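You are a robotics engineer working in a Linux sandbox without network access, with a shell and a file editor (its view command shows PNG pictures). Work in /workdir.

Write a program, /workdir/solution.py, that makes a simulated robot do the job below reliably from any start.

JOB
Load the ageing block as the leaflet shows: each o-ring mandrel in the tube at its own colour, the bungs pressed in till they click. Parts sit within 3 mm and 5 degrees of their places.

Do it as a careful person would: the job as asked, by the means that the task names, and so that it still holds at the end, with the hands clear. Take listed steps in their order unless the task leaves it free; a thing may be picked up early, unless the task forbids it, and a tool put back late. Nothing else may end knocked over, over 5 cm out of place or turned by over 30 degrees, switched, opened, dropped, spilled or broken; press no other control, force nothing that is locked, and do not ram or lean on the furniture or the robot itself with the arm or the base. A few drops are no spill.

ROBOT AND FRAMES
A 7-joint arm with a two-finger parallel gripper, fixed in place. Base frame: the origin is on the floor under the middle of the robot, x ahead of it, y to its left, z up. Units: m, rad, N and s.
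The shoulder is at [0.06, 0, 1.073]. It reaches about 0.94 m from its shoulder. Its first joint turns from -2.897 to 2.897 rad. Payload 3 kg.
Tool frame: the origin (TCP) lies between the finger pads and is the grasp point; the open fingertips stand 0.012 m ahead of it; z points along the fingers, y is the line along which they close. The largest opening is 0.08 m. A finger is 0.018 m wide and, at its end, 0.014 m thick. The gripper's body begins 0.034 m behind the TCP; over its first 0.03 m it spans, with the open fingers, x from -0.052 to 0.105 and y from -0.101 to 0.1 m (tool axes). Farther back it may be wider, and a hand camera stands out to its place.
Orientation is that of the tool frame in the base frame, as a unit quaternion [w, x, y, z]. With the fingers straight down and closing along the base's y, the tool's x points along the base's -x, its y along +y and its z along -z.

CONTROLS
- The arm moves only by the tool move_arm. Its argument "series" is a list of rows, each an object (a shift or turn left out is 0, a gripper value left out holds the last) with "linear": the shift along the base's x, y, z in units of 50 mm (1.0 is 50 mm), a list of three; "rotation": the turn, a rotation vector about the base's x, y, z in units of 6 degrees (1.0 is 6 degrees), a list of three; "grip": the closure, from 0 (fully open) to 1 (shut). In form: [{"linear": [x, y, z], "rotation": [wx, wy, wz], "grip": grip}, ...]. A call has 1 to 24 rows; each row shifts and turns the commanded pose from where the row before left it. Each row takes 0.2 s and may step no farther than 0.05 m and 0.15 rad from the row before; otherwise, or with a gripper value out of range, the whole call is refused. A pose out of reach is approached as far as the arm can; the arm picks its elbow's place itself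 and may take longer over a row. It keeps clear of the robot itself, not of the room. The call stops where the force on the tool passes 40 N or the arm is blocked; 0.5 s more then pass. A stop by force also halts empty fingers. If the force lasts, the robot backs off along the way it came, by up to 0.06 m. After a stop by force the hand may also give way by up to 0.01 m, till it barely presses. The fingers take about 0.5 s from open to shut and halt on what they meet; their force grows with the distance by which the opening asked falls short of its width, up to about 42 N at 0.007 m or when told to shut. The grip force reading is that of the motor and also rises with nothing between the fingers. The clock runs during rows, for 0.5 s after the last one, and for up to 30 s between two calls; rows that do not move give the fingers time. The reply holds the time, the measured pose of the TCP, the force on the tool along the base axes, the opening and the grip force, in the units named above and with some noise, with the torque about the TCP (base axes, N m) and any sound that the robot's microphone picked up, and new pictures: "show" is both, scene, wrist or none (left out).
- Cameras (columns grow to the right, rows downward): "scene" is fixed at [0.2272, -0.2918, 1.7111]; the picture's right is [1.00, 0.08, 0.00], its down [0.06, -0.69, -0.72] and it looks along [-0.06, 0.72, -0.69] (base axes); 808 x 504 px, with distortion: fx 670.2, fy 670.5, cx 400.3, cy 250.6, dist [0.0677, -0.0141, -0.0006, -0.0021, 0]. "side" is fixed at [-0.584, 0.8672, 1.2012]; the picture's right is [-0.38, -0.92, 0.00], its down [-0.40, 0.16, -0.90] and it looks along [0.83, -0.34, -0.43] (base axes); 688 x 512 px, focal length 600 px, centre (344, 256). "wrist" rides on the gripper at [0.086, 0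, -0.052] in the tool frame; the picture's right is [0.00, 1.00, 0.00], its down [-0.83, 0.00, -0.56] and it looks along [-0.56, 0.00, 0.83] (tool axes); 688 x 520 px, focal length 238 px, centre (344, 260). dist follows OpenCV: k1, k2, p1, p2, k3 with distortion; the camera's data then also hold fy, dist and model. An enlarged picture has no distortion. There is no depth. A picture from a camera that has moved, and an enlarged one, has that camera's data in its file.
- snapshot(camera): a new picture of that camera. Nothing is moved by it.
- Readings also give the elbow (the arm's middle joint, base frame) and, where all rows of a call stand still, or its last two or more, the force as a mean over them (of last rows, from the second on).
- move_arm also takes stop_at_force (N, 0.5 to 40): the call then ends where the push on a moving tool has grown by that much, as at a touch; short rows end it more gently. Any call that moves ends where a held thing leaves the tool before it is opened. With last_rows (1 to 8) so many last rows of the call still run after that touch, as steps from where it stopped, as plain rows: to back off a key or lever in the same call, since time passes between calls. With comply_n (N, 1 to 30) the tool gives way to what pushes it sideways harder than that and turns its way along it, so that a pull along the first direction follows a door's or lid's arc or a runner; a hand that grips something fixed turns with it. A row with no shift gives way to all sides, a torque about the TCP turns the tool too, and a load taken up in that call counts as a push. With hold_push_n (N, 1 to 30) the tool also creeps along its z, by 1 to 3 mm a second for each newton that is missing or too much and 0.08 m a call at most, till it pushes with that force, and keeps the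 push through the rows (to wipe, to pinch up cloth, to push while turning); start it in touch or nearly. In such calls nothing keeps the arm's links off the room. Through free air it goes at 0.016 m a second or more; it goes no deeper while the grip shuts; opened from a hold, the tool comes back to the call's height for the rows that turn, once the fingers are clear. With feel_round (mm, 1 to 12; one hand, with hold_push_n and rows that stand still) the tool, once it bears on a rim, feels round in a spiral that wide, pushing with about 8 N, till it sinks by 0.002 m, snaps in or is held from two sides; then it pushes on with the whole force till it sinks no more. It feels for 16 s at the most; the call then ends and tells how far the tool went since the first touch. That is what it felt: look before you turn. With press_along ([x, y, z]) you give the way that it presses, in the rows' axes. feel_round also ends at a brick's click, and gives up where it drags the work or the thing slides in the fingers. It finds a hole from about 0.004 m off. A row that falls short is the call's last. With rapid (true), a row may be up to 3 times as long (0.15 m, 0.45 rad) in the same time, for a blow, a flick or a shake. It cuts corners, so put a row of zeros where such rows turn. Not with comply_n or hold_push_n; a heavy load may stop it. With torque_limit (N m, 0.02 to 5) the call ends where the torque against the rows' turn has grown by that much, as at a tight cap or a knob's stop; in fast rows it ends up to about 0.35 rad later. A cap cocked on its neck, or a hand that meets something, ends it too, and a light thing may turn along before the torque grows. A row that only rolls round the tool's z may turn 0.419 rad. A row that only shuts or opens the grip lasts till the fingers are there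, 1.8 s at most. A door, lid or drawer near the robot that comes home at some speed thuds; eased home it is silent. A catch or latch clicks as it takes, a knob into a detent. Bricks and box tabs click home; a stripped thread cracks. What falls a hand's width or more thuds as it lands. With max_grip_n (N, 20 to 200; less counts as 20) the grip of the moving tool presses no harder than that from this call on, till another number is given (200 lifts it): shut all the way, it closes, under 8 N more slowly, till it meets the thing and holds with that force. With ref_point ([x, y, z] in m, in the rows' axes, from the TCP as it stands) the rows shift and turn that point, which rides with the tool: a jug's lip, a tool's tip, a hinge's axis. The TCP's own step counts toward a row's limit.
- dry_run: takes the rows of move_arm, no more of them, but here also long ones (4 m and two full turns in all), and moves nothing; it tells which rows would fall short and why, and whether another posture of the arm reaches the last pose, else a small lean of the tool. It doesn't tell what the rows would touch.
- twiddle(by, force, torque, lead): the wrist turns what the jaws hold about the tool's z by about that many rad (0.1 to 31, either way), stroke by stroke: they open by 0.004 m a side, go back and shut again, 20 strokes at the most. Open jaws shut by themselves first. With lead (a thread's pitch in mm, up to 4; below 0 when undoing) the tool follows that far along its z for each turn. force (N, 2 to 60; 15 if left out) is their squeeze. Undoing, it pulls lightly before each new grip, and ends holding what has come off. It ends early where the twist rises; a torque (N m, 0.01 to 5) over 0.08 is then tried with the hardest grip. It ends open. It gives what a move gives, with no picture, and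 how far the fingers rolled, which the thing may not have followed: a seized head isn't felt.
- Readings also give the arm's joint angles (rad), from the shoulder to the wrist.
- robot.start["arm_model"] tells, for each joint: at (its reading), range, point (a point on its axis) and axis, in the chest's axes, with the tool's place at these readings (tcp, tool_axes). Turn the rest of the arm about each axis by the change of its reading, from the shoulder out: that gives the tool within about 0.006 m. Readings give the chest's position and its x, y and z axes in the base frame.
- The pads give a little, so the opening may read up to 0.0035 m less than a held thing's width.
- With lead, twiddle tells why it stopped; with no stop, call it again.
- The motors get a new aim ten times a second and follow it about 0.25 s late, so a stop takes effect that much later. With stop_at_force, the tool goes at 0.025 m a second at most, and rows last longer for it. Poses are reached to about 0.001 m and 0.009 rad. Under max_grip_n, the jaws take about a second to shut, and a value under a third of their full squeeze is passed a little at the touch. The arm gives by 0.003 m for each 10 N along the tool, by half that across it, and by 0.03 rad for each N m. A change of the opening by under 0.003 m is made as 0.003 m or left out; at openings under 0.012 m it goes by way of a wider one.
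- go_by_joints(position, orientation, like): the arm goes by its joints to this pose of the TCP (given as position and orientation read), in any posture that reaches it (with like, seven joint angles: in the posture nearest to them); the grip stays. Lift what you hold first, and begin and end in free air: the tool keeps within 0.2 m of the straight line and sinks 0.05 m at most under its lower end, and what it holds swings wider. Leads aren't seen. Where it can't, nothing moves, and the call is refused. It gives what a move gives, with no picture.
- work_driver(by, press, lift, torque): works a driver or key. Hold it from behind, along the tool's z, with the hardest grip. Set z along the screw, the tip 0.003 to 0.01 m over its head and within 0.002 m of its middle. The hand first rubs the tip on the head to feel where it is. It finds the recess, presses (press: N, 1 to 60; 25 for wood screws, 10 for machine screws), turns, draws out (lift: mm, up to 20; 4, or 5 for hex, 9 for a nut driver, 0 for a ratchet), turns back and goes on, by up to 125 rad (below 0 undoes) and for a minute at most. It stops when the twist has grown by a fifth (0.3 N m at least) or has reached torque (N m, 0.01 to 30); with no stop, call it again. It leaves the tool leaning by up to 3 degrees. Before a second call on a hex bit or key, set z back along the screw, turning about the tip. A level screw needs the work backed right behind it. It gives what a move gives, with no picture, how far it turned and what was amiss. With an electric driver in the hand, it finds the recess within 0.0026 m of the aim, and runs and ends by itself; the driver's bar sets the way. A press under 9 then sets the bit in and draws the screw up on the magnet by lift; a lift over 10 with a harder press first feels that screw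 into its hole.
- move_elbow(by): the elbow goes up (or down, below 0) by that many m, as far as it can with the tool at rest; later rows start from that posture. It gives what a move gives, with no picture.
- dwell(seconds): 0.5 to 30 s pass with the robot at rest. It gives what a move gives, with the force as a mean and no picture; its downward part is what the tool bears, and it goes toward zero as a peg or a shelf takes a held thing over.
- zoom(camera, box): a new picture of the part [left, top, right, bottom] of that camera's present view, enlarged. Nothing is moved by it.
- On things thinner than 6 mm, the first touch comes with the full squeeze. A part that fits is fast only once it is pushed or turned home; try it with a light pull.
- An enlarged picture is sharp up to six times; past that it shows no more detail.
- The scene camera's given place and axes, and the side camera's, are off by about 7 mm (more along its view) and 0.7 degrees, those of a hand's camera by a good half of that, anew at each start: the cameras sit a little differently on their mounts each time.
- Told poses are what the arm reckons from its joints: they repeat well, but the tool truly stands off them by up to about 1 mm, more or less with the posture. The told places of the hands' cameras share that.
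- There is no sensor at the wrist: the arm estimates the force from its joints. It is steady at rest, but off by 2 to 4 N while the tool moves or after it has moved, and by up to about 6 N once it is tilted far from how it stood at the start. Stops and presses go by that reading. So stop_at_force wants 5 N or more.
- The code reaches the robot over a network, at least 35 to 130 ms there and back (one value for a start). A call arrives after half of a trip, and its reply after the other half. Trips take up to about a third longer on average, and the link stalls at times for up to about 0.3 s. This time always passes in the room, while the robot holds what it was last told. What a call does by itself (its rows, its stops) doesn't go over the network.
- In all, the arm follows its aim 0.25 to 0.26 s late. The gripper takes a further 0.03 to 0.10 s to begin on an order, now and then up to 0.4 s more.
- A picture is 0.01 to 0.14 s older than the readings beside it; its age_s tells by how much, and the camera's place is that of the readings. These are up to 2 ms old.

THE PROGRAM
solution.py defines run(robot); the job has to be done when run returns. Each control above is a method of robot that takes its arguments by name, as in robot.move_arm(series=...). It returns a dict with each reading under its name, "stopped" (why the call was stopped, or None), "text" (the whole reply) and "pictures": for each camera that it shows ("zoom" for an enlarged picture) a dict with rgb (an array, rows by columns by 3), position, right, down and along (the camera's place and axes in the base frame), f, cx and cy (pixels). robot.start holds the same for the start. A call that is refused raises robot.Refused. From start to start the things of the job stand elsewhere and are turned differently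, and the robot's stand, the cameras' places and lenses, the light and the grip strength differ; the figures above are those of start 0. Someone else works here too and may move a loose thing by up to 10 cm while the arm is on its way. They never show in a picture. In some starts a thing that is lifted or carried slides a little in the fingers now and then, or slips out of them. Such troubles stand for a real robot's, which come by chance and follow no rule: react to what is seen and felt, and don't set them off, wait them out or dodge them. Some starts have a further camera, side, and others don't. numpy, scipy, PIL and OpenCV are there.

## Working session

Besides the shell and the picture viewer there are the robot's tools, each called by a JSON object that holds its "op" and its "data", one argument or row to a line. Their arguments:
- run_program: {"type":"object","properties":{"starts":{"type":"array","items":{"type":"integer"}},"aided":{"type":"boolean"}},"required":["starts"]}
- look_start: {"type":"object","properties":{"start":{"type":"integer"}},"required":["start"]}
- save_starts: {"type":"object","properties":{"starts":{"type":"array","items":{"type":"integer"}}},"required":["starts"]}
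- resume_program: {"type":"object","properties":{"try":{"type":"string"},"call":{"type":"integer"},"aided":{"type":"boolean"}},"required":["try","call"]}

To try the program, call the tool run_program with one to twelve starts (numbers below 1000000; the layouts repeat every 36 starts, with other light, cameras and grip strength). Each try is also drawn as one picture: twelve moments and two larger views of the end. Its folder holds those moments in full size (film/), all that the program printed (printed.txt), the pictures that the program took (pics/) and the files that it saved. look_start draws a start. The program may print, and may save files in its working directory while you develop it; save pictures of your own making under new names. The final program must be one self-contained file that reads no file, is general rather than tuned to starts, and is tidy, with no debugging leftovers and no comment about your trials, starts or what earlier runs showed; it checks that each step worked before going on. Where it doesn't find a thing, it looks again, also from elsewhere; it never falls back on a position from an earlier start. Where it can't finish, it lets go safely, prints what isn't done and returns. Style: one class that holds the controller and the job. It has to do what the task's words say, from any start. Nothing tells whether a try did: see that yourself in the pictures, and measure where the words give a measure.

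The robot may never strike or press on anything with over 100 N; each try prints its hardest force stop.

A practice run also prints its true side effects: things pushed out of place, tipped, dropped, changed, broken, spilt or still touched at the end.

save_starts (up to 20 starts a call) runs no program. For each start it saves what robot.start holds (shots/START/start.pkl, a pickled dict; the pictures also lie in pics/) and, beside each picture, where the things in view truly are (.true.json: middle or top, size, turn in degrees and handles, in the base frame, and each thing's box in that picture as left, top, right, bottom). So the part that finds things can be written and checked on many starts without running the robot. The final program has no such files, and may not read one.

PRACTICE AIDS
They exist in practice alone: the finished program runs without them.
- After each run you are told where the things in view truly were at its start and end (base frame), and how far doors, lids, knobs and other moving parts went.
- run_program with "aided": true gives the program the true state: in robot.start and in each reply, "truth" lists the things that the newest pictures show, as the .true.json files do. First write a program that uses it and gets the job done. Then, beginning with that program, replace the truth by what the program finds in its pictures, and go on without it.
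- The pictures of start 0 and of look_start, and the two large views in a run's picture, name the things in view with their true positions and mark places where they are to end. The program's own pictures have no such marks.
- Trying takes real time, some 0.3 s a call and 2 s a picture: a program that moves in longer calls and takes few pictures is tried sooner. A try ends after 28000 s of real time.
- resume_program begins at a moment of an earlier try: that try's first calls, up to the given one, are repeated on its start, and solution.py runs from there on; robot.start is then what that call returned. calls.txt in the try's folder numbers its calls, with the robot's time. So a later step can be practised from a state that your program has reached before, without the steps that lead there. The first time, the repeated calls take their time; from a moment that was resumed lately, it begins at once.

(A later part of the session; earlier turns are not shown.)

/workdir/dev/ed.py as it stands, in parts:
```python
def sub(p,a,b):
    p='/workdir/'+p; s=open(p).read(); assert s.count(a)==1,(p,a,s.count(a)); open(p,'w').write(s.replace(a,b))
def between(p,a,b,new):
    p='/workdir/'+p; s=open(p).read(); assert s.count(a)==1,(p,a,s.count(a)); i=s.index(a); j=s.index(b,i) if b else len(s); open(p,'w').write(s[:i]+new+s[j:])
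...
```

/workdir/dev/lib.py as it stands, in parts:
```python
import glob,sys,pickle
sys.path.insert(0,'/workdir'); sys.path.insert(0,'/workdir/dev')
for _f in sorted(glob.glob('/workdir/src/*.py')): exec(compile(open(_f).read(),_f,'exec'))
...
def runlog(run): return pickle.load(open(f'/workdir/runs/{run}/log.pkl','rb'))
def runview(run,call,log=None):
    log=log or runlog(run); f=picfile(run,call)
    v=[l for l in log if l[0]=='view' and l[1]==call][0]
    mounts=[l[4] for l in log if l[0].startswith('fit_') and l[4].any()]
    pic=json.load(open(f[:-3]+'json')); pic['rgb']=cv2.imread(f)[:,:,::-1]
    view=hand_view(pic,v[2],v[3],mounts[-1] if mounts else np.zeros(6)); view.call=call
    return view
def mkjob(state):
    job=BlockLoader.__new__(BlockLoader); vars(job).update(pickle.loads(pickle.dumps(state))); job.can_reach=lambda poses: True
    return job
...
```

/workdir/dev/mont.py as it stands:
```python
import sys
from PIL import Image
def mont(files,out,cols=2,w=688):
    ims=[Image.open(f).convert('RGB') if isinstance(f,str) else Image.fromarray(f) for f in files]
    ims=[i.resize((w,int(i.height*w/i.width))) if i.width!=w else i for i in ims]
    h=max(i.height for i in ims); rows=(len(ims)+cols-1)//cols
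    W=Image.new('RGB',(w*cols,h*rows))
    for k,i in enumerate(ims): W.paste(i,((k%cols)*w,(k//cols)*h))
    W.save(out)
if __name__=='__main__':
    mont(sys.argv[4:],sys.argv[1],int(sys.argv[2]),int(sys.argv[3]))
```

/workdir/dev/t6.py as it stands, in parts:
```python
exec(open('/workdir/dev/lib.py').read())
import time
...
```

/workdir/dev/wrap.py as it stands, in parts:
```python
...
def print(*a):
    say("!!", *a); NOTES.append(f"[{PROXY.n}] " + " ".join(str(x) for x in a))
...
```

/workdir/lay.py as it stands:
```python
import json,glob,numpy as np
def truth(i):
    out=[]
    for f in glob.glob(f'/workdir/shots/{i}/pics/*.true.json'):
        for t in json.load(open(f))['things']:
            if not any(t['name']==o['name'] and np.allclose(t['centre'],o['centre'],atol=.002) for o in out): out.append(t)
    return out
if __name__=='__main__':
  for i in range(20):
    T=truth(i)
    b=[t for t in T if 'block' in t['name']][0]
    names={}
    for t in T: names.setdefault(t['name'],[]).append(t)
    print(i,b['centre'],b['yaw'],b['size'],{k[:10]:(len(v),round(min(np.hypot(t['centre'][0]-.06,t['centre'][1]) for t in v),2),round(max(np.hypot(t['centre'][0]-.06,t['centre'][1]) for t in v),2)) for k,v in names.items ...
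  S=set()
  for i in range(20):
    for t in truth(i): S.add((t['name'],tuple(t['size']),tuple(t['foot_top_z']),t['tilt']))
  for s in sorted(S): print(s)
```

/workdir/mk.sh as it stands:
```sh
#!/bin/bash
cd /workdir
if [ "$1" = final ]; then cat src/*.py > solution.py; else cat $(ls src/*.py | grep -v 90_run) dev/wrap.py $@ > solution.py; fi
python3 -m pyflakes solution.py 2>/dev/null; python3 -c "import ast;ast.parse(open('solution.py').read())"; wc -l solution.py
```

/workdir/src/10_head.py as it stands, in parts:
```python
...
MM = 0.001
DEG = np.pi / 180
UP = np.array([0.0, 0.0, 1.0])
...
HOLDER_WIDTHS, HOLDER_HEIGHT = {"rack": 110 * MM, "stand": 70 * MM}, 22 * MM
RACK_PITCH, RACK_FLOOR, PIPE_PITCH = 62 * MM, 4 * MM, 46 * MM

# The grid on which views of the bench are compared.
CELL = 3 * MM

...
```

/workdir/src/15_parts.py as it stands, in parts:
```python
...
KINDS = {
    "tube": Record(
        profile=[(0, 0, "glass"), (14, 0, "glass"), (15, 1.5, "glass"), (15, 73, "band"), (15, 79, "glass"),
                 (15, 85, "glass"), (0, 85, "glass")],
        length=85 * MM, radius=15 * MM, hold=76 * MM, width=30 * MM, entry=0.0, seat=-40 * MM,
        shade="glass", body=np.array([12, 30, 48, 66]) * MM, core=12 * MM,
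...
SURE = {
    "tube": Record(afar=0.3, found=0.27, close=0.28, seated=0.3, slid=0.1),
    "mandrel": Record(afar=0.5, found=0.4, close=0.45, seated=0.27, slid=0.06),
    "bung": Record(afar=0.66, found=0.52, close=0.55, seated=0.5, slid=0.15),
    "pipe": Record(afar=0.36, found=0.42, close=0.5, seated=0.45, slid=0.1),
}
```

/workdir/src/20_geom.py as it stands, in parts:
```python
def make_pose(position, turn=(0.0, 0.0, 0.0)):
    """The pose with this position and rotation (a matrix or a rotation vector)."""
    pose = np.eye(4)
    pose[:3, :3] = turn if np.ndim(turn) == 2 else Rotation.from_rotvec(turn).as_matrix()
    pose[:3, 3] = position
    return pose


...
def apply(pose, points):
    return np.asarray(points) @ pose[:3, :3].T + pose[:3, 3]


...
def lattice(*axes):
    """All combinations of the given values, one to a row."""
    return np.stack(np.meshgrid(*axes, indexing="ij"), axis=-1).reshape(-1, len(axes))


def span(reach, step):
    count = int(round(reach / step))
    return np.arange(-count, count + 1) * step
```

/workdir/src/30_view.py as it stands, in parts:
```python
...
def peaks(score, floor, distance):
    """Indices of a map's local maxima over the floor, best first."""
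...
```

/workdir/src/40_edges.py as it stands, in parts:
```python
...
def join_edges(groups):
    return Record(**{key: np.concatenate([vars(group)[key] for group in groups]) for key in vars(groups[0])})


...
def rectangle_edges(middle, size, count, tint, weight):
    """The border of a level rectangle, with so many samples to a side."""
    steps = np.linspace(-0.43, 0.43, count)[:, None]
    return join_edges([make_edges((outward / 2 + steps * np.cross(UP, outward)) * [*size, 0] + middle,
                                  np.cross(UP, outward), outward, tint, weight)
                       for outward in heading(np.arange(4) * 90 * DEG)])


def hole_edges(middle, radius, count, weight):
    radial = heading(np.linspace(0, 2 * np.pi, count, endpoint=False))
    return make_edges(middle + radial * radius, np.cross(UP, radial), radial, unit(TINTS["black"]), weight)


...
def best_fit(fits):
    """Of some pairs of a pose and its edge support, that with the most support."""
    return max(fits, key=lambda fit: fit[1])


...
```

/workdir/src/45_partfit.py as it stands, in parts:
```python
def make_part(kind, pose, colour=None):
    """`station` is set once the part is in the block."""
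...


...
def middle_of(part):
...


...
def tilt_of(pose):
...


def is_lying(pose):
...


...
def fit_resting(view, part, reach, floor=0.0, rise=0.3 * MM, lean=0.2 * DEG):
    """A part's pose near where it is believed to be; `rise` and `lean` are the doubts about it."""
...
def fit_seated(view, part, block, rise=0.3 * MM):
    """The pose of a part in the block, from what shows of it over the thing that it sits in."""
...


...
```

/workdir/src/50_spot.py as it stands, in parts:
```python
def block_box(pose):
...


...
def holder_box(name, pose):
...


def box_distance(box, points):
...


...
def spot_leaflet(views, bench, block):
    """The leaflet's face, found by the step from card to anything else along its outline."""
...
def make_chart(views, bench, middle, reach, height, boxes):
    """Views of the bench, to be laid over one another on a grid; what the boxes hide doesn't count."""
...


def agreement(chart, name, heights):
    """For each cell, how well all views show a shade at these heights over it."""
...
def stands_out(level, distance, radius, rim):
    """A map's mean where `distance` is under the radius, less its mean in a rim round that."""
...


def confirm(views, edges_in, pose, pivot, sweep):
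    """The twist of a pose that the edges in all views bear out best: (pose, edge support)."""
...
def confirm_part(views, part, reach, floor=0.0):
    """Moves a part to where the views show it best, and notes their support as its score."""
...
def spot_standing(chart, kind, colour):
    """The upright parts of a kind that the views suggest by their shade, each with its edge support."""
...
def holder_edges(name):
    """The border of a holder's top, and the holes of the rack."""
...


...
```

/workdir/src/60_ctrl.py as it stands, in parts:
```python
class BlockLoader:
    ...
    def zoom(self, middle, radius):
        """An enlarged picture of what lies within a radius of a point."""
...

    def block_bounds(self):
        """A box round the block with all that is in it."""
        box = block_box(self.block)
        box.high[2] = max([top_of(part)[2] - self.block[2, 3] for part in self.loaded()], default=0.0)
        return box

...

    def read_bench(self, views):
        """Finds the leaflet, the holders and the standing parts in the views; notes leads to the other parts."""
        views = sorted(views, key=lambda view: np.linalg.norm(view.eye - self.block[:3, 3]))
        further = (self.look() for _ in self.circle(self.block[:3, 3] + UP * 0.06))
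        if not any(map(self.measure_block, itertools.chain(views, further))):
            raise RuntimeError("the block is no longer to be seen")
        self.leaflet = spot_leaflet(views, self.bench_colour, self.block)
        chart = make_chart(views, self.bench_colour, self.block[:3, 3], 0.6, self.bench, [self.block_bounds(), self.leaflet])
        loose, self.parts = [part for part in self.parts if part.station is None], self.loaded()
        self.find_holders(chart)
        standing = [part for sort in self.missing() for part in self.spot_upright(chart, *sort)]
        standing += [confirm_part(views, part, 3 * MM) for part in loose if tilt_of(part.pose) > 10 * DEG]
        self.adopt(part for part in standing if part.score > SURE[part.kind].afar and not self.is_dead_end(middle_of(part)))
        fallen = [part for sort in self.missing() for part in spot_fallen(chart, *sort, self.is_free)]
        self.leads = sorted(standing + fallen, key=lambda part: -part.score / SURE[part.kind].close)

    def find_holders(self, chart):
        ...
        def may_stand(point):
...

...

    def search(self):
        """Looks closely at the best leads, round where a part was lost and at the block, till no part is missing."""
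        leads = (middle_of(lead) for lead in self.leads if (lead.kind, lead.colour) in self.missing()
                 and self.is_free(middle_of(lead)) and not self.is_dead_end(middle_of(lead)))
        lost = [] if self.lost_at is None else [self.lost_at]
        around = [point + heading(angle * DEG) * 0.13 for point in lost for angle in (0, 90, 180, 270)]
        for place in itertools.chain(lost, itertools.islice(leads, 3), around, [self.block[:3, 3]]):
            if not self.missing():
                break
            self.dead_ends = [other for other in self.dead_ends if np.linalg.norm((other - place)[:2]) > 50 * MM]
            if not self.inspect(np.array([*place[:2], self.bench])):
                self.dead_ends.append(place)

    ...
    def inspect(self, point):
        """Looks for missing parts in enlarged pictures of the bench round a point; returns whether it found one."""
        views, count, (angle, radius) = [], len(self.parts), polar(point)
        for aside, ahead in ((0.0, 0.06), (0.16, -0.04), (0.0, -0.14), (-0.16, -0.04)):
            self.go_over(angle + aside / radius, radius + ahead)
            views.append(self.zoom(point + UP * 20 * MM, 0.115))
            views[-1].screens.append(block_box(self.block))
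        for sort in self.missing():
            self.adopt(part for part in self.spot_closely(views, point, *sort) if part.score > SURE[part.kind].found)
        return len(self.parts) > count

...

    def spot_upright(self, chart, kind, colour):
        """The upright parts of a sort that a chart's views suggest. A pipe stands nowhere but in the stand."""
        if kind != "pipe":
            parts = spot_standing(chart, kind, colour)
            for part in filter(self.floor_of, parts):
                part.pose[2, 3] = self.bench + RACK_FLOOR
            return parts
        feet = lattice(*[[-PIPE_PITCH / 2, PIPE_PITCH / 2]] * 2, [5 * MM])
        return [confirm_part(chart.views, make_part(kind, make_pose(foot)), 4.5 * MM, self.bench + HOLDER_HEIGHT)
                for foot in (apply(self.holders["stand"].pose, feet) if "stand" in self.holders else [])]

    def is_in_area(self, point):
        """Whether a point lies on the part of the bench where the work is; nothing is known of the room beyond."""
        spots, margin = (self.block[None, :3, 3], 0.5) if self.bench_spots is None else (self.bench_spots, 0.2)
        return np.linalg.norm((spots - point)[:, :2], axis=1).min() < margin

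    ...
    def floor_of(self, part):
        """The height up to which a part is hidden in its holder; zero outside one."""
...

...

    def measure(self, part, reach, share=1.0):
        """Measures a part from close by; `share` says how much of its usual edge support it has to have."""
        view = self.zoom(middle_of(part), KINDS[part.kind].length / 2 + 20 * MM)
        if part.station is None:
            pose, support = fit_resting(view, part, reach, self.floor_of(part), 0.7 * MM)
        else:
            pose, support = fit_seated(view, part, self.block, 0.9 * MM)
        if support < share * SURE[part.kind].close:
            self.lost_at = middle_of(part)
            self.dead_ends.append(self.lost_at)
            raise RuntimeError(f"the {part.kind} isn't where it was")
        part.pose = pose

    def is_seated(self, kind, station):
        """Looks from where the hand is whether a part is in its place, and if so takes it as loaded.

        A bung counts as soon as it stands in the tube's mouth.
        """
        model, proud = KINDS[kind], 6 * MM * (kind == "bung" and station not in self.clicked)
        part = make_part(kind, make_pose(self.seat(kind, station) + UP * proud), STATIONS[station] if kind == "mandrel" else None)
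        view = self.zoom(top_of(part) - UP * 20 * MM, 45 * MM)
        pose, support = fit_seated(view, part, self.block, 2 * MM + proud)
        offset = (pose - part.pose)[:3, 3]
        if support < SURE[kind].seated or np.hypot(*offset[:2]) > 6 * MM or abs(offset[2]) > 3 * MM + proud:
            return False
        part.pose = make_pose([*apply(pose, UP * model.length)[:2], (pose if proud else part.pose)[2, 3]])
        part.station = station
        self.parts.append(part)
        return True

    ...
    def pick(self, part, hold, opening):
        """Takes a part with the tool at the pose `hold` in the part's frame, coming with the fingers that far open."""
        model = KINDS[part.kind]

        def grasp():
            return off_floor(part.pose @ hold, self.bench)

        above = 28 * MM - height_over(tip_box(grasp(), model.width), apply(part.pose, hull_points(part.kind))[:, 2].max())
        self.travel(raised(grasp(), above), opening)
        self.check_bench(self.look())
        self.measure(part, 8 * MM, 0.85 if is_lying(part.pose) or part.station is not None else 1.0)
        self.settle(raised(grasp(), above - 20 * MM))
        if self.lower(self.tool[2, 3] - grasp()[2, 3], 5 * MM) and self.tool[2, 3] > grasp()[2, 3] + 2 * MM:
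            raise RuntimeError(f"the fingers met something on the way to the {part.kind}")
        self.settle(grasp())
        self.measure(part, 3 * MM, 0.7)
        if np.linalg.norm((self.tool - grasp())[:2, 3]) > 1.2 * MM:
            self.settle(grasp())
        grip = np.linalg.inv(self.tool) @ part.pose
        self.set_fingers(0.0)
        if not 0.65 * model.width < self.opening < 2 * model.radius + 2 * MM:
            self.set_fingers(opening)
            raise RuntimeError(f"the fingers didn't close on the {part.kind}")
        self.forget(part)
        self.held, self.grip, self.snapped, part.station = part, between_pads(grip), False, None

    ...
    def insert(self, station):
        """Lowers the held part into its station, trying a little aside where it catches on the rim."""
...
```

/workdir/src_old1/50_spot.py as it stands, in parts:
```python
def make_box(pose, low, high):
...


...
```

```bash
cd /workdir; nproc; ls runs | tr '\n' ' '; cat > /tmp/h.py <<'E'
import sys; sys.path.insert(0,'/workdir/dev')
from lib import *
import time
from multiprocessing import Pool
def fits(chart,name,job,holders,new):
    level = agreement(chart, "slate", [HOLDER_HEIGHT])
    x, y = np.meshgrid(span(0.1, CELL), span(0.1, CELL), indexing="ij")
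    yaws = np.arange(0, 90, 5) * DEG
    distances = [np.maximum(np.abs(x * np.cos(yaw) + y * np.sin(yaw)), np.abs(y * np.cos(yaw) - x * np.sin(yaw))) for yaw in yaws]
    scores = np.array([stands_out(level, distance, HOLDER_WIDTHS[name] / 2, 12 * MM) for distance in distances])
    cells = [(i, j) for i, j in peaks(scores.max(0), 0.1, 8) if job.is_in_area(chart.cells[i, j]) and all(box_distance(b,chart.cells[i,j])>.025 for b in holders)][:8]
    edges = holder_edges(name)
    out=[]
    for i,j in cells:
        p=start=make_pose(chart.cells[i, j], UP * yaws[scores[:, i, j].argmax()])
        for reach,step,swing,ts in new:
            sweep = lattice(span(reach, step), span(reach, step), [0], [0], [0], span(swing, ts))
            p,s=confirm(chart.views, functools.partial(unhidden, edges=edges, pose=p), p, p[:3, 3], sweep)
        out.append((s,p,np.linalg.norm((p-start)[:3,3])))
    return sorted(out,key=lambda o:-o[0])
def one(run):
  try:
    log=runlog(run)
    rb=[l for l in log if l[0]=='read_bench'][0]
    job=mkjob(rb[2]); views=[runview(run,c,log) for c in rb[1]]
    job.leaflet = spot_leaflet(views, job.bench_colour, job.block)
    chart = make_chart(views, job.bench_colour, job.block[:3, 3], 0.6, job.bench, [job.block_bounds(), job.leaflet])
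    txt=run
    for new in ([(.012,.002,12*DEG,3*DEG)],[(.036,.003,12*DEG,4*DEG),(.003,.001,3*DEG,1*DEG)]):
        H=[]; t=time.time()
        for name in HOLDER_WIDTHS:
            o=fits(chart,name,job,H,new); H.append(holder_box(name,o[0][1]))
            other=[a[0] for a in o if np.linalg.norm((a[1]-o[0][1])[:3,3])>.01]
            txt+=f" | {name} {o[0][0]:.2f} d{o[0][2]*1e3:3.0f} next {max(other,default=0):.2f}"
        txt+=f" {time.time()-t:.0f}s |"
    return txt
  except Exception as e: return run+' '+repr(e)
runs=[os.path.basename(d) for d in sorted(glob.glob('/workdir/runs/0[23]*')) if os.path.basename(d)[:3] in('021','024','029','031','032','033')]
with Pool(4) as p:
    for t in p.imap(one,runs): print(t,flush=True)
E
OMP_NUM_THREADS=1 OPENBLAS_NUM_THREADS=1 timeout 560 python3 /tmp/h.py
```

```text
2
002_start1 003_start0 004_start0 005_start0 006_start0 007_start0 008_start11 008_start12 008_start13 008_start2 008_start3 008_start37 008_start4 008_start5 008_start6 008_start7 009_start0 010_start0 011_start0 012_start0 013_start0 014_start0 015_start0 016_start2 016_start3 016_start37 016_start4 016_start5 016_start6 017_start0 017_start3 017_start4 017_start6 017_start7 017_start8 018_start1 018_start3 018_start6 018_start9 019_start2 019_start6 020_start3 020_start4 020_start7 020_start9 021_start46 021_start47 021_start48 021_start49 021_start50 021_start51 022_start46 023_start46 024_start52 024_start53 024_start54 024_start55 024_start72 024_start73 024_start74 024_start75 025_start46 026_start46 027_start46 028_start46 029_start46 029_start53 029_start74 029_start76 029_start77 029_start78 030_start46 031_start46 031_start80 031_start81 031_start82 032_start46 032_start81 032_start82 032_start83 032_start84 032_start85 033_start86 033_start87 033_start88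 033_start89 021_start46 | rack 0.86 d  0 next 0.21 | stand 0.75 d  3 next 0.29 3s | | rack 0.86 d  0 next 0.23 | stand 0.77 d  2 next 0.72 4s |
021_start47 | rack 0.87 d  0 next 0.22 | stand 0.74 d  0 next 0.25 4s | | rack 0.87 d  0 next 0.24 | stand 0.74 d  1 next 0.41 5s |
021_start48 | rack 0.85 d  3 next 0.25 | stand 0.74 d  2 next 0.28 3s | | rack 0.89 d  1 next 0.29 | stand 0.73 d  2 next 0.31 7s |
021_start49 | rack 0.86 d  2 next 0.23 | stand 0.70 d  0 next 0.30 3s | | rack 0.88 d  3 next 0.29 | stand 0.73 d  1 next 0.35 7s |
021_start50 | rack 0.72 d  3 next 0.24 | stand 0.75 d  3 next 0.46 3s | | rack 0.78 d  3 next 0.33 | stand 0.77 d  3 next 0.67 8s |
021_start51 | rack 0.84 d  0 next 0.19 | stand 0.71 d  2 next 0.28 3s | | rack 0.84 d  0 next 0.21 | stand 0.76 d  1 next 0.57 4s |
024_start52 | rack 0.85 d  2 next 0.24 | stand 0.77 d  0 next 0.24 2s | | rack 0.87 d  1 next 0.31 | stand 0.78 d  0 next 0.28 6s |
024_start53 | rack 0.88 d  4 next 0.24 | stand 0.70 d  2 next 0.36 3s | | rack 0.90 d  3 next 0.26 | stand 0.71 d  2 next 0.59 5s |
024_start54 | rack 0.86 d  3 next 0.24 | stand 0.70 d  3 next 0.26 2s | | rack 0.86 d  4 next 0.24 | stand 0.74 d  1 next 0.36 5s |
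024_start55 | rack 0.88 d  3 next 0.18 | stand 0.69 d  2 next 0.26 3s | | rack 0.90 d  2 next 0.24 | stand 0.73 d  1 next 0.56 4s |
024_start72 | rack 0.86 d  2 next 0.27 | stand 0.73 d  2 next 0.24 3s | | rack 0.87 d  2 next 0.29 | stand 0.75 d  2 next 0.27 6s |
024_start73 | rack 0.86 d  2 next 0.23 | stand 0.73 d  0 next 0.31 3s | | rack 0.87 d  2 next 0.22 | stand 0.75 d  1 next 0.56 4s |
024_start74 | rack 0.83 d  2 next 0.28 | stand 0.75 d  2 next 0.31 2s | | rack 0.83 d  2 next 0.31 | stand 0.80 d  1 next 0.34 7s |
024_start75 | rack 0.81 d  2 next 0.24 | stand 0.66 d  3 next 0.39 3s | | rack 0.83 d  2 next 0.25 | stand 0.67 d  3 next 0.59 7s |
029_start46 | rack 0.85 d  0 next 0.22 | stand 0.74 d  3 next 0.32 3s | | rack 0.86 d  1 next 0.24 | stand 0.77 d  1 next 0.71 5s |
029_start53 | rack 0.90 d  2 next 0.25 | stand 0.69 d  2 next 0.35 3s | | rack 0.92 d  1 next 0.27 | stand 0.72 d  2 next 0.59 4s |
029_start74 | rack 0.82 d  2 next 0.29 | stand 0.75 d  2 next 0.32 3s | | rack 0.83 d  1 next 0.32 | stand 0.80 d  1 next 0.34 7s |
029_start76 | rack 0.80 d  8 next 0.28 | stand 0.68 d  0 next 0.29 2s | | rack 0.83 d  8 next 0.28 | stand 0.68 d  0 next 0.52 4s |
029_start77 | rack 0.88 d  3 next 0.26 | stand 0.78 d  2 next 0.24 3s | | rack 0.88 d  3 next 0.28 | stand 0.78 d  2 next 0.27 6s |
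029_start78 | rack 0.82 d  3 next 0.28 | stand 0.73 d  2 next 0.33 3s | | rack 0.84 d  4 next 0.31 | stand 0.77 d  3 next 0.40 5s |
031_start46 | rack 0.85 d  0 next 0.20 | stand 0.75 d  2 next 0.32 3s | | rack 0.86 d  0 next 0.22 | stand 0.78 d  2 next 0.72 4s |
031_start80 | rack 0.84 d  2 next 0.24 | stand 0.70 d  2 next 0.25 4s | | rack 0.86 d  2 next 0.25 | stand 0.75 d  1 next 0.33 6s |
031_start81 | rack 0.80 d  2 next 0.22 | stand 0.70 d  0 next 0.49 4s | | rack 0.84 d  1 next 0.42 | stand 0.74 d  1 next 0.41 5s |
031_start82 | rack 0.82 d  4 next 0.22 | stand 0.71 d  3 next 0.32 2s | | rack 0.86 d  4 next 0.24 | stand 0.74 d  1 next 0.68 4s |
032_start46 | rack 0.85 d  0 next 0.21 | stand 0.76 d  3 next 0.29 2s | | rack 0.86 d  1 next 0.25 | stand 0.77 d  2 next 0.73 4s |
032_start81 | rack 0.82 d  3 next 0.22 | stand 0.74 d  2 next 0.46 3s | | rack 0.85 d  1 next 0.39 | stand 0.76 d  1 next 0.42 5s |
032_start82 | rack 0.83 d  4 next 0.22 | stand 0.71 d  3 next 0.31 3s | | rack 0.86 d  4 next 0.25 | stand 0.73 d  1 next 0.70 5s |
032_start83 | rack 0.84 d  2 next 0.22 | stand 0.74 d  2 next 0.27 3s | | rack 0.85 d  1 next 0.24 | stand 0.74 d  1 next 0.28 7s |
032_start84 | rack 0.87 d  2 next 0.25 | stand 0.70 d  3 next 0.25 3s | | rack 0.88 d  2 next 0.29 | stand 0.72 d  1 next 0.56 6s |
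032_start85 | rack 0.81 d  3 next 0.30 | stand 0.69 d  2 next 0.27 4s | | rack 0.83 d  1 next 0.34 | stand 0.69 d  2 next 0.31 5s |
033_start86 | rack 0.34 d 16 next 0.26 | stand 0.69 d  0 next 0.51 4s | | rack 0.74 d 31 next 0.32 | stand 0.71 d  0 next 0.55 7s |
033_start87 | rack 0.82 d  0 next 0.19 | stand 0.72 d  2 next 0.23 3s | | rack 0.84 d  1 next 0.20 | stand 0.74 d  2 next 0.30 6s |
033_start88 | rack 0.84 d  2 next 0.25 | stand 0.73 d  2 next 0.44 3s | | rack 0.85 d  1 next 0.30 | stand 0.74 d  2 next 0.54 5s |
033_start89 | rack 0.89 d  0 next 0.25 | stand 0.73 d  2 next 0.33 3s | | rack 0.91 d  1 next 0.28 | stand 0.74 d  1 next 0.58 3s |
```

```bash
cd /workdir; cat dev/ed.py; python3 - <<'E'
p='src/50_spot.py'; s=open(p).read()
a=s[s.index("    edges = holder_edges(name)\n    sweep"):]
b='''    edges = holder_edges(name)

    def fit(start, reach):
        sweep = lattice(span(reach, 2 * MM), span(reach, 2 * MM), [0], [0], [0], span(12 * DEG, 3 * DEG))
        return confirm(chart.views, functools.partial(unhidden, edges=edges, pose=start), start, start[:3, 3], sweep)

    for reach in (12 * MM, 36 * MM):
        fits = [fit(start, reach) for start in starts + ([former.pose] if former else [])]
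        pose, support = best_fit([(None, 0.5)] + [each for each in fits if may_stand(each[0][:3, 3])])
        if pose is not None:
            return holder_box(name, pose)
    return None


'''
open(p,'w').write(s.replace(a,b))
E
cat > /tmp/h2.py <<'E'
import sys; sys.path.insert(0,'/workdir/dev')
from lib import *
import time
for run,k in (('033_start86',0),('033_start86',1),('021_start46',0)):
    log=runlog(run)
    rb=[l for l in log if l[0]=='read_bench'][k]
    job=mkjob(rb[2]); views=[runview(run,c,log) for c in rb[1]]
    t=time.time(); job.read_bench(views)
    print(run,time.time()-t,{k:v.pose[:3,3] for k,v in job.holders.items()}," ".join(f"{(p.colour or p.kind)[:3]}:{p.score:.2f}" for p in job.parts))
    for p in job.parts:
        if p.kind=='tube': print(p.pose[:3,3],p.score)
E
python3 /tmp/h2.py
```

```text
def sub(p,a,b):
    p='/workdir/'+p; s=open(p).read(); assert s.count(a)==1,(p,a,s.count(a)); open(p,'w').write(s.replace(a,b))
def between(p,a,b,new):
    p='/workdir/'+p; s=open(p).read(); assert s.count(a)==1,(p,a,s.count(a)); i=s.index(a); j=s.index(b,i) if b else len(s); open(p,'w').write(s[:i]+new+s[j:])
C='src/60_ctrl.py'
033_start86 10.822290420532227 {'rack': array([0.075, 0.676, 0.73 ]), 'stand': array([0.311, 0.402, 0.73 ])} bun:0.84 bun:0.83 bun:0.81 bun:0.77 bla:0.70 gre:0.66 blu:0.63 red:0.59 pip:0.58 tub:0.56 pip:0.55 pip:0.55 pip:0.53 tub:0.46 tub:0.36 tub:0.32
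[0.095 0.846 0.73 ] 0.5635469745201088
[-0.066  0.659  0.73 ] 0.46188590750429165
[0.119 0.674 0.734] 0.356953192240541
[0.071 0.63  0.734] 0.32382851855536254
033_start86 11.99107837677002 {'rack': array([0.074, 0.677, 0.73 ]), 'stand': array([0.31 , 0.403, 0.73 ])} tub:0.00 bun:0.82 bun:0.81 bun:0.80 bun:0.77 bla:0.69 blu:0.66 gre:0.65 pip:0.60 red:0.59 tub:0.56 pip:0.55 pip:0.53 pip:0.52 tub:0.35
[0.226 0.707 0.745] 0.0
[0.094 0.847 0.73 ] 0.5637795240558079
[0.118 0.674 0.734] 0.3480344960086725
021_start46 5.901764392852783 {'rack': array([-0.089,  0.675,  0.73 ]), 'stand': array([0.284, 0.482, 0.73 ])} bun:0.89 bun:0.89 bun:0.88 bun:0.86 red:0.74 gre:0.74 bla:0.71 blu:0.71 pip:0.69 pip:0.64 pip:0.62 tub:0.61 tub:0.59 pip:0.59 tub:0.58 tub:0.36
[0.008 0.726 0.73 ] 0.6093817629970703
[-0.206  0.719  0.73 ] 0.5946355610534644
[-0.185  0.617  0.73 ] 0.5827686207200286
[-0.044  0.675  0.734] 0.36360918557179034
```

```bash
cd /workdir; cat > /tmp/h.py <<'E'
import sys; sys.path.insert(0,'/workdir/dev')
from lib import *
import time
from multiprocessing import Pool
def one(run):
  try:
    log=runlog(run)
    rb=[l for l in log if l[0]=='read_bench'][0]
    job=mkjob(rb[2]); views=[runview(run,c,log) for c in rb[1]]
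    job.leaflet = spot_leaflet(views, job.bench_colour, job.block)
    chart = make_chart(views, job.bench_colour, job.block[:3, 3], 0.6, job.bench, [job.block_bounds(), job.leaflet])
    job.find_holders(chart)
    old=job.spot_upright(chart,'tube',None)
    txt=run+' old '+' '.join(f"{p.score:.2f}{'r' if job.floor_of(p) else ''}" for p in sorted(old,key=lambda p:-p.score)[:6])+' | holes'
    for foot in apply(job.holders['rack'].pose,lattice(*[[-RACK_PITCH / 2, RACK_PITCH / 2]] * 2, [RACK_FLOOR])):
        p=confirm_part(chart.views, make_part('tube', make_pose(foot)), 3 * MM, job.bench + HOLDER_HEIGHT)
        txt+=f" {p.score:.2f}{'*' if any(np.linalg.norm((q.pose-p.pose)[:2,3])<.008 and q.score>.28 for q in old) else ' '}"
    return txt
  except Exception as e: return run+' '+repr(e)
runs=[os.path.basename(d) for d in sorted(glob.glob('/workdir/runs/0[23]*')) if os.path.basename(d)[:3] in('021','024','029','032','033')]
with Pool(2) as p:
    for t in p.imap(one,runs): print(t,flush=True)
E
OMP_NUM_THREADS=1 OPENBLAS_NUM_THREADS=1 timeout 560 python3 /tmp/h.py; grep -h "tube#" runs/0{21,24,29,32,33}*/detail.txt | awk '{print $2}' | sort -n | uniq -c | tr '\n' ';' | tr -s ' '
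```

```text
021_start46 old 0.61 0.60 0.59 0.36r 0.26 0.24 | holes 0.09  0.07  0.52* 0.05 
021_start47 old 0.63 0.58 0.54 0.49 0.48 0.28 | holes 0.13  0.08  0.05  0.06 
021_start48 old 0.54 0.52 0.50 0.45 0.26 0.18 | holes 0.12  0.05  0.05  0.04 
021_start49 old 0.47 0.47 0.46 0.39 0.26 0.16 | holes 0.05  0.05  0.04  0.06 
021_start50 old 0.62 0.55 0.36r 0.36r 0.26 0.25 | holes 0.44* 0.03  0.46* 0.05 
021_start51 old 0.65 0.57 0.56 0.56 0.38r 0.25 | holes 0.48* 0.07  0.06  0.06 
024_start52 old 0.60 0.57 0.53 0.38r 0.27 0.27 | holes 0.46* 0.03  0.05  0.05 
024_start53 old 0.57 0.55 0.54 0.53 0.44 0.26 | holes 0.07  0.05  0.04  0.05 
024_start54 old 0.53 0.51 0.48 0.38 0.25 0.19 | holes 0.07  0.05  0.05  0.04 
024_start55 old 0.61 0.55 0.51 0.51 0.26 0.25 | holes 0.06  0.05  0.04  0.07 
024_start72 old 0.52 0.45 0.40r 0.39r 0.27 0.24 | holes 0.06  0.05  0.54* 0.55*
024_start73 old 0.59 0.59 0.54 0.45r 0.26 0.24 | holes 0.09  0.05  0.08  0.62*
024_start74 old 0.52 0.45 0.43 0.34r 0.22 0.18 | holes 0.11  0.04  0.46* 0.07 
024_start75 old 0.52 0.46 0.46 0.38r 0.24 0.22 | holes 0.07  0.05  0.46* 0.03 
029_start46 old 0.62 0.61 0.60 0.37r 0.27 0.23 | holes 0.09  0.07  0.51* 0.06 
029_start53 old 0.59 0.56 0.54 0.46 0.26 0.24 | holes 0.07  0.06  0.04  0.05 
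029_start74 old 0.53 0.47 0.43 0.34r 0.21 0.18 | holes 0.10  0.03  0.45* 0.06 
029_start76 old 0.50 0.48 0.43 0.34r 0.26 0.22 | holes 0.04  0.43* 0.07  0.11 
029_start77 old 0.60 0.59 0.54 0.43r 0.40r 0.37r | holes 0.46* 0.04  0.05  0.58*
029_start78 old 0.63 0.60 0.55 0.43r 0.28 0.26 | holes 0.11  0.11  0.56* 0.06 
032_start46 old 0.62 0.61 0.60 0.37r 0.25 0.22 | holes 0.08  0.08  0.52* 0.06 
032_start81 old 0.65 0.60 0.48 0.37r 0.25 0.23 | holes 0.08  0.06  0.48* 0.05 
032_start82 old 0.57 0.54 0.52 0.35r 0.26 0.15 | holes 0.07  0.06  0.48* 0.03 
032_start83 old 0.52 0.49 0.43 0.41 0.31 0.28 | holes 0.14  0.09  0.05  0.05 
032_start84 old 0.48 0.46 0.45 0.45 0.26 0.16 | holes 0.13  0.05  0.05  0.05 
032_start85 old 0.52 0.50 0.48 0.46 0.27 0.23 | holes 0.04  0.05  0.04  0.06 
033_start86 old 0.57 0.47 0.35r 0.32r 0.26 0.22 | holes 0.37* 0.03  0.45* 0.05 
033_start87 old 0.51 0.45 0.43 0.33r 0.22 0.19 | holes 0.40* 0.05  0.04  0.03 
033_start88 old 0.57 0.54 0.50 0.37r 0.30 0.27 | holes 0.45* 0.04  0.05  0.06 
033_start89 old 0.61 0.59 0.59 0.57 0.49 0.26 | holes 0.07  0.06  0.03  0.06 
 2 0.03; 2 0.04; 8 0.05; 6 0.06; 3 0.07; 1 0.24; 1 0.27; 2 0.28; 1 0.29; 1 0.30; 1 0.31; 1 0.37; 2 0.38; 1 0.39; 2 0.40; 8 0.41; 2 0.42; 7 0.43; 9 0.44; 15 0.45; 11 0.46; 16 0.47; 25 0.48; 21 0.49; 28 0.50; 33 0.51; 43 0.52; 40 0.53; 44 0.54; 42 0.55; 51 0.56; 50 0.57; 36 0.58; 36 0.59; 22 0.60; 13 0.61; 9 0.62; 9 0.63; 2 0.64; 1 0.66; 1 0.67; 1 0.68;
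```

```bash
cd /workdir; grep -n "HOLDER_WIDTHS\|RACK_\|PIPE_PITCH\|holders\|holder_" src/*.py dev/wrap.py | cut -c1-190
```

```text
src/10_head.py:72:# The square holders of tubes and pipes.
src/10_head.py:73:HOLDER_WIDTHS, HOLDER_HEIGHT = {"rack": 110 * MM, "stand": 70 * MM}, 22 * MM
src/10_head.py:74:RACK_PITCH, RACK_FLOOR, PIPE_PITCH = 62 * MM, 4 * MM, 46 * MM
src/50_spot.py:11:def holder_box(name, pose):
src/50_spot.py:12:    half = HOLDER_WIDTHS[name] / 2
src/50_spot.py:176:def holder_edges(name):
src/50_spot.py:178:    holes = lattice(*[[-RACK_PITCH / 2, RACK_PITCH / 2]] * 2, [HOLDER_HEIGHT]) if name == "rack" else []
src/50_spot.py:179:    return join_edges([rectangle_edges(UP * HOLDER_HEIGHT, [HOLDER_WIDTHS[name]] * 2, 14, np.zeros(3), 1.0)]
src/50_spot.py:190:    scores = np.array([stands_out(level, distance, HOLDER_WIDTHS[name] / 2, 12 * MM) for distance in distances])
src/50_spot.py:193:    edges = holder_edges(name)
src/50_spot.py:203:            return holder_box(name, pose)
src/60_ctrl.py:12:        self.holders, self.parts, self.bench_spots = {}, [], None
src/60_ctrl.py:85:        groups += [box_points(holder, 9 * MM, 1 * MM) for holder in self.holders.values()]
src/60_ctrl.py:230:        """Finds the leaflet, the holders and the standing parts in the views; notes leads to the other parts."""
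src/60_ctrl.py:238:        self.find_holders(chart)
src/60_ctrl.py:245:    def find_holders(self, chart):
src/60_ctrl.py:246:        former, self.holders = self.holders, {}
src/60_ctrl.py:249:            return self.is_in_area(point) and all(box_distance(box, point) > 25 * MM for box in self.holders.values())
src/60_ctrl.py:251:        for name in HOLDER_WIDTHS:
src/60_ctrl.py:254:                self.holders[name] = holder
src/60_ctrl.py:289:        for box in [block_box(self.block), *self.holders.values()]:
src/60_ctrl.py:312:                part.pose[2, 3] = self.bench + RACK_FLOOR
src/60_ctrl.py:314:        feet = lattice(*[[-PIPE_PITCH / 2, PIPE_PITCH / 2]] * 2, [5 * MM])
src/60_ctrl.py:316:                for foot in (apply(self.holders["stand"].pose, feet) if "stand" in self.holders else [])]
src/60_ctrl.py:340:        holder = self.holders.get({"tube": "rack", "pipe": "stand"}.get(part.kind))
src/60_ctrl.py:361:        things = [(name, apply(box.pose, lattice(*[[-0.01, 0.01]] * 2, [HOLDER_HEIGHT]))) for name, box in self.holders.items()]
dev/wrap.py:57:        say("bench", list(s.holders), " ".join(f"{(p.colour or p.kind)[:3]}{'' if p.pose[2,2]>.9 else '~'}:{p.score:.2f}" for p in s.parts if p.station is None), "call", s.rob
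```

```bash
cd /workdir; cat > /tmp/e.py <<'E'
import sys; sys.path.insert(0,'/workdir/dev')
from ed import *
between('src/10_head.py','# The square holders of tubes and pipes.','\n# The grid on which','''# The square holders of tubes and pipes, each with four holes; `floor` is the height of a part's foot in a hole.
HOLDERS = {
    "tube": Record(width=110 * MM, pitch=62 * MM, floor=4 * MM),
    "pipe": Record(width=70 * MM, pitch=46 * MM, floor=5 * MM),
}
HOLDER_HEIGHT = 22 * MM
''')
S='src/50_spot.py'
sub(S,'''def holder_box(name, pose):
    half = HOLDER_WIDTHS[name] / 2
    return make_box(pose, [-half, -half, 0], [half, half, HOLDER_HEIGHT])
''','''def holder_box(kind, pose):
    half = HOLDERS[kind].width / 2
    return make_box(pose, [-half, -half, 0], [half, half, HOLDER_HEIGHT])


def holder_holes(kind, height):
    return lattice(*[np.array([-0.5, 0.5]) * HOLDERS[kind].pitch] * 2, [height])
''')
between(S,'def holder_edges(name):','    level = agreement(chart, "slate"','''def holder_edges(kind):
    """The border of a holder's top, and the holes for tubes."""
    holes = holder_holes(kind, HOLDER_HEIGHT) if kind == "tube" else []
    return join_edges([rectangle_edges(UP * HOLDER_HEIGHT, [HOLDERS[kind].width] * 2, 14, np.zeros(3), 1.0)]
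                      + [hole_edges(middle, 16 * MM, 12, 1.0) for middle in holes])


def spot_holder(chart, kind, former, may_stand):
    """The holder for a kind of part, where it was before or at a point where it may stand; or None."""
''')
sub(S,'HOLDER_WIDTHS[name] / 2, 12 * MM)','HOLDERS[kind].width / 2, 12 * MM)')
sub(S,'edges = holder_edges(name)','edges = holder_edges(kind)')
sub(S,'return holder_box(name, pose)','return holder_box(kind, pose)')
between(C,'        for name in HOLDER_WIDTHS:','\n    def search','''        for kind in HOLDERS:
            holder = spot_holder(chart, kind, former.get(kind), may_stand) or former.get(kind)
            if holder:
                self.holders[kind] = holder
''')
between(C,'    def spot_upright(','\n    def is_in_area','''    def spot_upright(self, chart, kind, colour):
        """The upright parts of a sort that a chart's views suggest. A pipe stands nowhere but in its holder."""
        parts = [] if kind == "pipe" else [part for part in spot_standing(chart, kind, colour) if not self.floor_of(part)]
        if kind in self.holders:
            for foot in apply(self.holders[kind].pose, holder_holes(kind, HOLDERS[kind].floor)):
                parts.append(confirm_part(chart.views, make_part(kind, make_pose(foot)), 4.5 * MM, self.bench + HOLDER_HEIGHT))
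        return parts
''')
sub(C,'self.holders.get({"tube": "rack", "pipe": "stand"}.get(part.kind))','self.holders.get(part.kind)')
sub(C,'''        things = [(name, apply(box.pose, lattice(*[[-0.01, 0.01]] * 2, [HOLDER_HEIGHT]))) for name, box in self.holders.items()]
''','''        middle = lattice(*[[-10 * MM, 10 * MM]] * 2, [HOLDER_HEIGHT])
        things = [(f"{kind} holder", apply(box.pose, middle)) for kind, box in self.holders.items()]
''')
between(C,'    def measure(self, part','\n    def is_seated','''    def measure(self, part, reach, share):
        """Measures a part from close by; returns whether it has at least that share of its usual edge support."""
        view = self.zoom(middle_of(part), KINDS[part.kind].length / 2 + 20 * MM)
        if part.station is None:
            view.screens = self.solids()
            pose, support = fit_resting(view, part, reach, self.floor_of(part), 0.7 * MM)
        else:
            pose, support = fit_seated(view, part, self.block, 0.9 * MM)
        if support < share * SURE[part.kind].close:
            return False
        part.pose = pose
        return True
''')
sub(C,'''        self.measure(part, 8 * MM, 0.85 if is_lying(part.pose) or part.station is not None else 1.0)
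''','''        if not self.measure(part, 8 * MM, 0.85 if is_lying(part.pose) or part.station is not None else 1.0):
            self.lost_at = middle_of(part)
            self.dead_ends.append(self.lost_at)
            raise RuntimeError(f"the {part.kind} isn't where it was")
''')
sub(C,'''        self.measure(part, 3 * MM, 0.7)
        if np.linalg.norm((self.tool - grasp())[:2, 3]) > 1.2 * MM:
''','''        if self.measure(part, 3 * MM, 0.8) and np.linalg.norm((self.tool - grasp())[:2, 3]) > 1.2 * MM:
''')
sub(C,'views[-1].screens.append(block_box(self.block))','views[-1].screens += self.solids()')
sub(C,'for box in [block_box(self.block), *self.holders.values()]:','for box in self.solids():')
sub(C,'''    def block_bounds(self):''','''    def solids(self):
        return [block_box(self.block), *self.holders.values()]

    def block_bounds(self):''')
sub('dev/lib.py','job.can_reach=lambda poses: True','job.can_reach=lambda poses: True; job.holders={{"rack":"tube","stand":"pipe"}.get(k,k):v for k,v in job.holders.items()}')
E
python3 /tmp/e.py; ./mk.sh; python3 /tmp/h2.py; cat > /tmp/m.py <<'E'
import sys; sys.path.insert(0,'/workdir/dev')
from lib import *
for run in ('033_start87','033_start86','033_start88'):
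    log=runlog(run); st=None
    for l in log:
        if l[0] in('state','inspect'): st=mkjob(l[2])
        if l[0]=='fit_resting' and l[6][0].station is None and len(l[6])==4 and l[6][3]==0.7*MM:
            v=runview(run,l[1],log); 
            if not st.holders: continue
            v.screens=st.solids(); p,s=fit_resting(v,*l[6])
            if abs(s-l[9])>.02: print(run,l[1],l[6][0].kind,round(tilt_of(p)/DEG),round(l[9],2),'->',round(s,2),(p-l[8])[:3,3]*1e3)
E
python3 /tmp/m.py
```

```text
1988 solution.py
033_start86 11.366302013397217 {'tube': array([0.075, 0.676, 0.73 ]), 'pipe': array([0.311, 0.402, 0.73 ])} bun:0.84 bun:0.83 bun:0.81 bun:0.77 bla:0.70 gre:0.66 blu:0.63 red:0.59 pip:0.58 tub:0.56 pip:0.55 pip:0.55 pip:0.53 tub:0.46 tub:0.45 tub:0.37
[0.095 0.846 0.73 ] 0.5635469745201088
[-0.066  0.659  0.73 ] 0.46188590750429165
[0.118 0.674 0.734] 0.45367352850987996
[0.072 0.631 0.734] 0.37183624755037503
033_start86 12.558767557144165 {'tube': array([0.074, 0.677, 0.73 ]), 'pipe': array([0.31 , 0.403, 0.73 ])} tub:0.00 bun:0.82 bun:0.81 bun:0.80 bun:0.77 bla:0.69 blu:0.66 gre:0.65 pip:0.60 red:0.59 tub:0.56 pip:0.55 pip:0.53 pip:0.52 tub:0.44
[0.226 0.707 0.745] 0.0
[0.094 0.847 0.73 ] 0.5637795240558079
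[0.12  0.674 0.734] 0.43824773880425955
021_start46 6.057703256607056 {'tube': array([-0.089,  0.675,  0.73 ]), 'pipe': array([0.284, 0.482, 0.73 ])} bun:0.89 bun:0.89 bun:0.88 bun:0.86 red:0.74 gre:0.74 bla:0.71 blu:0.71 pip:0.69 pip:0.64 pip:0.62 tub:0.61 tub:0.59 pip:0.59 tub:0.58 tub:0.51
[0.008 0.726 0.73 ] 0.6093817629970703
[-0.206  0.719  0.73 ] 0.5946355610534644
[-0.185  0.617  0.73 ] 0.5827686207200286
[-0.044  0.672  0.734] 0.5111265465090654
033_start87 583 pipe 89 0.45 -> 0.52 [ 0.044 -0.453 -0.029]
033_start87 589 pipe 89 0.32 -> 0.42 [ 0.453  0.409 -0.244]
033_start87 626 pipe 90 0.46 -> 0.59 [-0.237 -0.673 -0.332]
033_start87 630 pipe 90 0.26 -> 0.42 [-0.024  0.149 -0.083]
033_start87 668 pipe 91 0.44 -> 0.48 [-2.333  1.304 -0.   ]
033_start87 674 pipe 91 0.36 -> 0.42 [0.447 1.202 0.002]
033_start87 717 pipe 89 0.45 -> 0.52 [ 0.029  0.17  -0.157]
033_start87 721 pipe 90 0.25 -> 0.39 [ 0.81  -0.237 -0.032]
033_start87 760 pipe 88 0.47 -> 0.55 [ 0.147  0.071 -0.058]
033_start87 764 pipe 88 0.28 -> 0.45 [-1.194  4.159 -0.048]
```

```bash
cd /workdir; sed -n 305,328p runs/033_start86/detail.txt | cut -c1-170; echo ...; awk '/^pipe [0-9]/{f=1} f' runs/033_start86/detail.txt | grep -v "elbow\|lead\|block#\|not seated" | awk '/held#/{k=$1; if(k==last) next; last=k} {print}' | cut -c1-150 | tail -60
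```

```text
inspect [275.5 517.1 729.8] missing [('bung', None)]
   found bung None 0.54 [185.7 577.7 744. ] tilt 71 yaw 154
   -> True calls 575 583 s 14
bung 2 tilt 0 call 584 t 942.3: at [266. 491. 730.] turn 3 lean 0 hold [ 0.  0. 22.] open 49 plan s 1.5
   bung#587 0.85 dfoot [ 1.7 -2.  -0.2] dtop [ 1.7 -2.  -0.2]
   bung#592 0.79 dfoot [-0.1  0.2  0.1] dtop [-0.1  0.2  0.1]
   block#596 0.97 d [-0.2 -0.1  0. ]
   held#597 0.74 dfoot [-0. -0. -0.] dtop [-0. -0. -0.]
   held#597 0.76 dfoot [ 0.3 -0.2 -0.2] dtop [ 0.3 -0.2 -0.2]
   held#597 0.76 dfoot [ 0.4 -0.2 -0.3] dtop [ 0.4 -0.2 -0.3]
   tube#597 0.57 dfoot [-0.2 -0.1  0. ] dtop [-0.2 -0.2  0. ]
   held#599 0.71 dfoot [-0.1 -0.2 -0. ] dtop [-0.1 -0.2 -0. ]
   held#599 0.64 dfoot [-3.   0.1  1.5] dtop [-2.6  0.1  1.5]
   held#599 0.70 dfoot [-1.9 -0.1  0.9] dtop [-1.6 -0.1  0.9]
   in: turn 22 foot-seat [ 0.7 -0.4  5.4] w 0.032
   pushed: from 6.3 [ 1.  0. -1.]
   heard snap call 606
   pushed 25 foot z -0.9 turn 107 snapped True Fmax 21.8
   bung#611 0.88 dfoot [0.5 0.1 0.4] dtop [0.5 0.1 0.4]
bung 3 tilt 71 call 612 t 979.1: at [196. 573. 740.] turn 52 lean -25 hold [-6.  1. 32.] open 40 plan s 8.7
   bung#615 0.73 dfoot [ 1.6  1.5 -0.7] dtop [ 1.3 -0.3  0.5]
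   bung#621 0.82 dfoot [ 0.3 -0.1  0.1] dtop [0.4 0.  0.2]
!! Setback: the fingers didn't close on the bung.
   block#625 0.97 d [-0.4 -0.6  0. ]
...
   in: turn -8 foot-seat [0.2 1.  0. ] w 0.0076
   pipe#806 0.77 dfoot [ 0.9  1.8 -1.7] dtop [ 0.9  1.8 -1.7]
pipe 3 tilt 90 call 807 t 1317.3: at [371. 422. 739.] turn 42 lean 0 hold [-4.  0. 49.] open 24 plan s 1.2
   pipe#810 0.52 dfoot [ 3.3 -1.4 -0. ] dtop [ 0.9 -1.8  0. ]
   pipe#814 0.57 dfoot [ 0.4 -1.2  0.3] dtop [ 2.6 -0.8 -0.5]
put down call 816
   held#819 0.47 dfoot [-0.  -0.1  0.3] dtop [-0.  -0.1  0.3]
   rest [436.9 303.1 738.2] tilt 93
pipe 3 tilt 93 call 824 t 1341.0: at [437. 303. 738.] turn 1 lean -45 hold [-11.   0.  54.] open 24 plan s 0.5
   pipe#827 0.62 dfoot [-1.6  6.5  0. ] dtop [-1.4  6.3 -0. ]
   pipe#832 0.63 dfoot [-0.  -0.3  0.1] dtop [-0.  -0.4 -0.1]
   heard thud call 835
DROPPED at [477.2 344.3 924.6]
!! Setback: the pipe was dropped for the test.
   pipe#838 0.17 dfoot [ 0.8 -1.2  1.9] dtop [ 0.8 -1.2  1.9]
   pipe#841 0.26 dfoot [ 1.3 -0.2  1.8] dtop [ 1.3 -0.2  1.8]
   pipe#846 0.13 dfoot [-1.   1.5  1.9] dtop [-1.   1.5  1.9]
bench ['rack', 'stand']  call 858
inspect [477.2 344.3 729.8] missing [('pipe', None)]
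   found pipe None 0.6 [466.6 342.1 736.9] tilt 90 yaw 41
   -> True calls 858 866 s 22
pipe 3 tilt 90 call 867 t 1408.2: at [443. 322. 737.] turn 1 lean -39 hold [-9.  0. 55.] open 24 plan s 5.8
   pipe#870 0.66 dfoot [ 0.2 -0.8 -0. ] dtop [ 0.2 -0.8  0.1]
   pipe#874 0.65 dfoot [ 0.5 -0.5  0. ] dtop [ 0.2 -0.1  0. ]
   held#880 0.62 dfoot [-2.4 -0.3  2.9] dtop [-1.1 -0.3  1.3]
   bung#880 0.82 dfoot [ 0.6 -0.3 -0. ] dtop [ 0.5 -0.3 -0. ]
   held#882 0.69 dfoot [ 1.9 -0.2 -2.1] dtop [ 0.6 -0.2 -0.6]
   held#888 0.69 dfoot [ 0.  -0.1 -0. ] dtop [ 0.  -0.1 -0. ]
   held#894 0.67 dfoot [ 1.   0.1 -1.1] dtop [-0.3  0.1  0.4]
   held#899 0.69 dfoot [-0.7  0.   0.8] dtop [ 0.5  0.  -0.7]
   held#904 0.65 dfoot [ 1.   0.1 -1.2] dtop [-0.2  0.1  0.4]
   held#911 0.67 dfoot [-1.7 -0.   2.2] dtop [-0.5 -0.   0.6]
   held#917 0.66 dfoot [ 2.1  0.  -2.5] dtop [ 0.8  0.1 -0.9]
   held#924 0.69 dfoot [-0.9  0.1  1.1] dtop [ 0.4  0.1 -0.5]
!! Setback: the pipe won't go in.
put down call 927
   held#931 0.62 dfoot [ 1.2 -0.  -1.4] dtop [-0.  -0.   0.2]
   rest [436.9 303.1 738.2] tilt 93
   pipe#938 0.19 dfoot [-0.4  2.4  2. ] dtop [-0.4  2.4  2. ]
   pipe#941 0.25 dfoot [ 0.4  1.3 -2.1] dtop [ 0.4  1.3 -2.1]
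   pipe#945 0.12 dfoot [-2.4 -2.4 -2. ] dtop [-2.4 -2.4 -2. ]
bench ['rack', 'stand'] pip~:0.56 call 957
pipe 3 tilt 93 call 958 t 1546.0: at [435. 306. 738.] turn 1 lean -45 hold [-11.  -0.  54.] open 24 plan s 1.5
   pipe#961 0.65 dfoot [ 1.7 -0.6 -0. ] dtop [ 1.6 -0.5  0. ]
   pipe#966 0.62 dfoot [-0.4 -0.8 -0. ] dtop [-0.5 -0.7  0. ]
   held#972 0.64 dfoot [-0.3 -0.3  0.3] dtop [-0.3 -0.3  0.3]
   bung#972 0.84 dfoot [ 0.8 -0.2  0. ] dtop [ 0.8 -0.2  0. ]
   held#974 0.63 dfoot [ 0.3 -0.1 -0.3] dtop [ 0.3 -0.1 -0.3]
   in: turn -4 foot-seat [-0.1  0.8  0.7] w 0.0065
   pipe#980 0.72 dfoot [0.8 1.6 0.5] dtop [0.6 1.6 0.5]
[59] Setback: the tube isn't where it was.
[119] Setback: the tube isn't where it was.
[264] Setback: no tube is to be seen.
[404] Setback: the bung was dropped for the test.
[505] Setback: a rack isn't where it was.
[549] Setback: the bung was dropped for the test.
[623] Setback: the fingers didn't close on the bung.
[722] Setback: the pipe was dropped for the test.
[835] Setback: the pipe was dropped for the test.
[927] Setback: the pipe won't go in.
```

```bash
cd /workdir; ./mk.sh
```

```text
1988 solution.py
```

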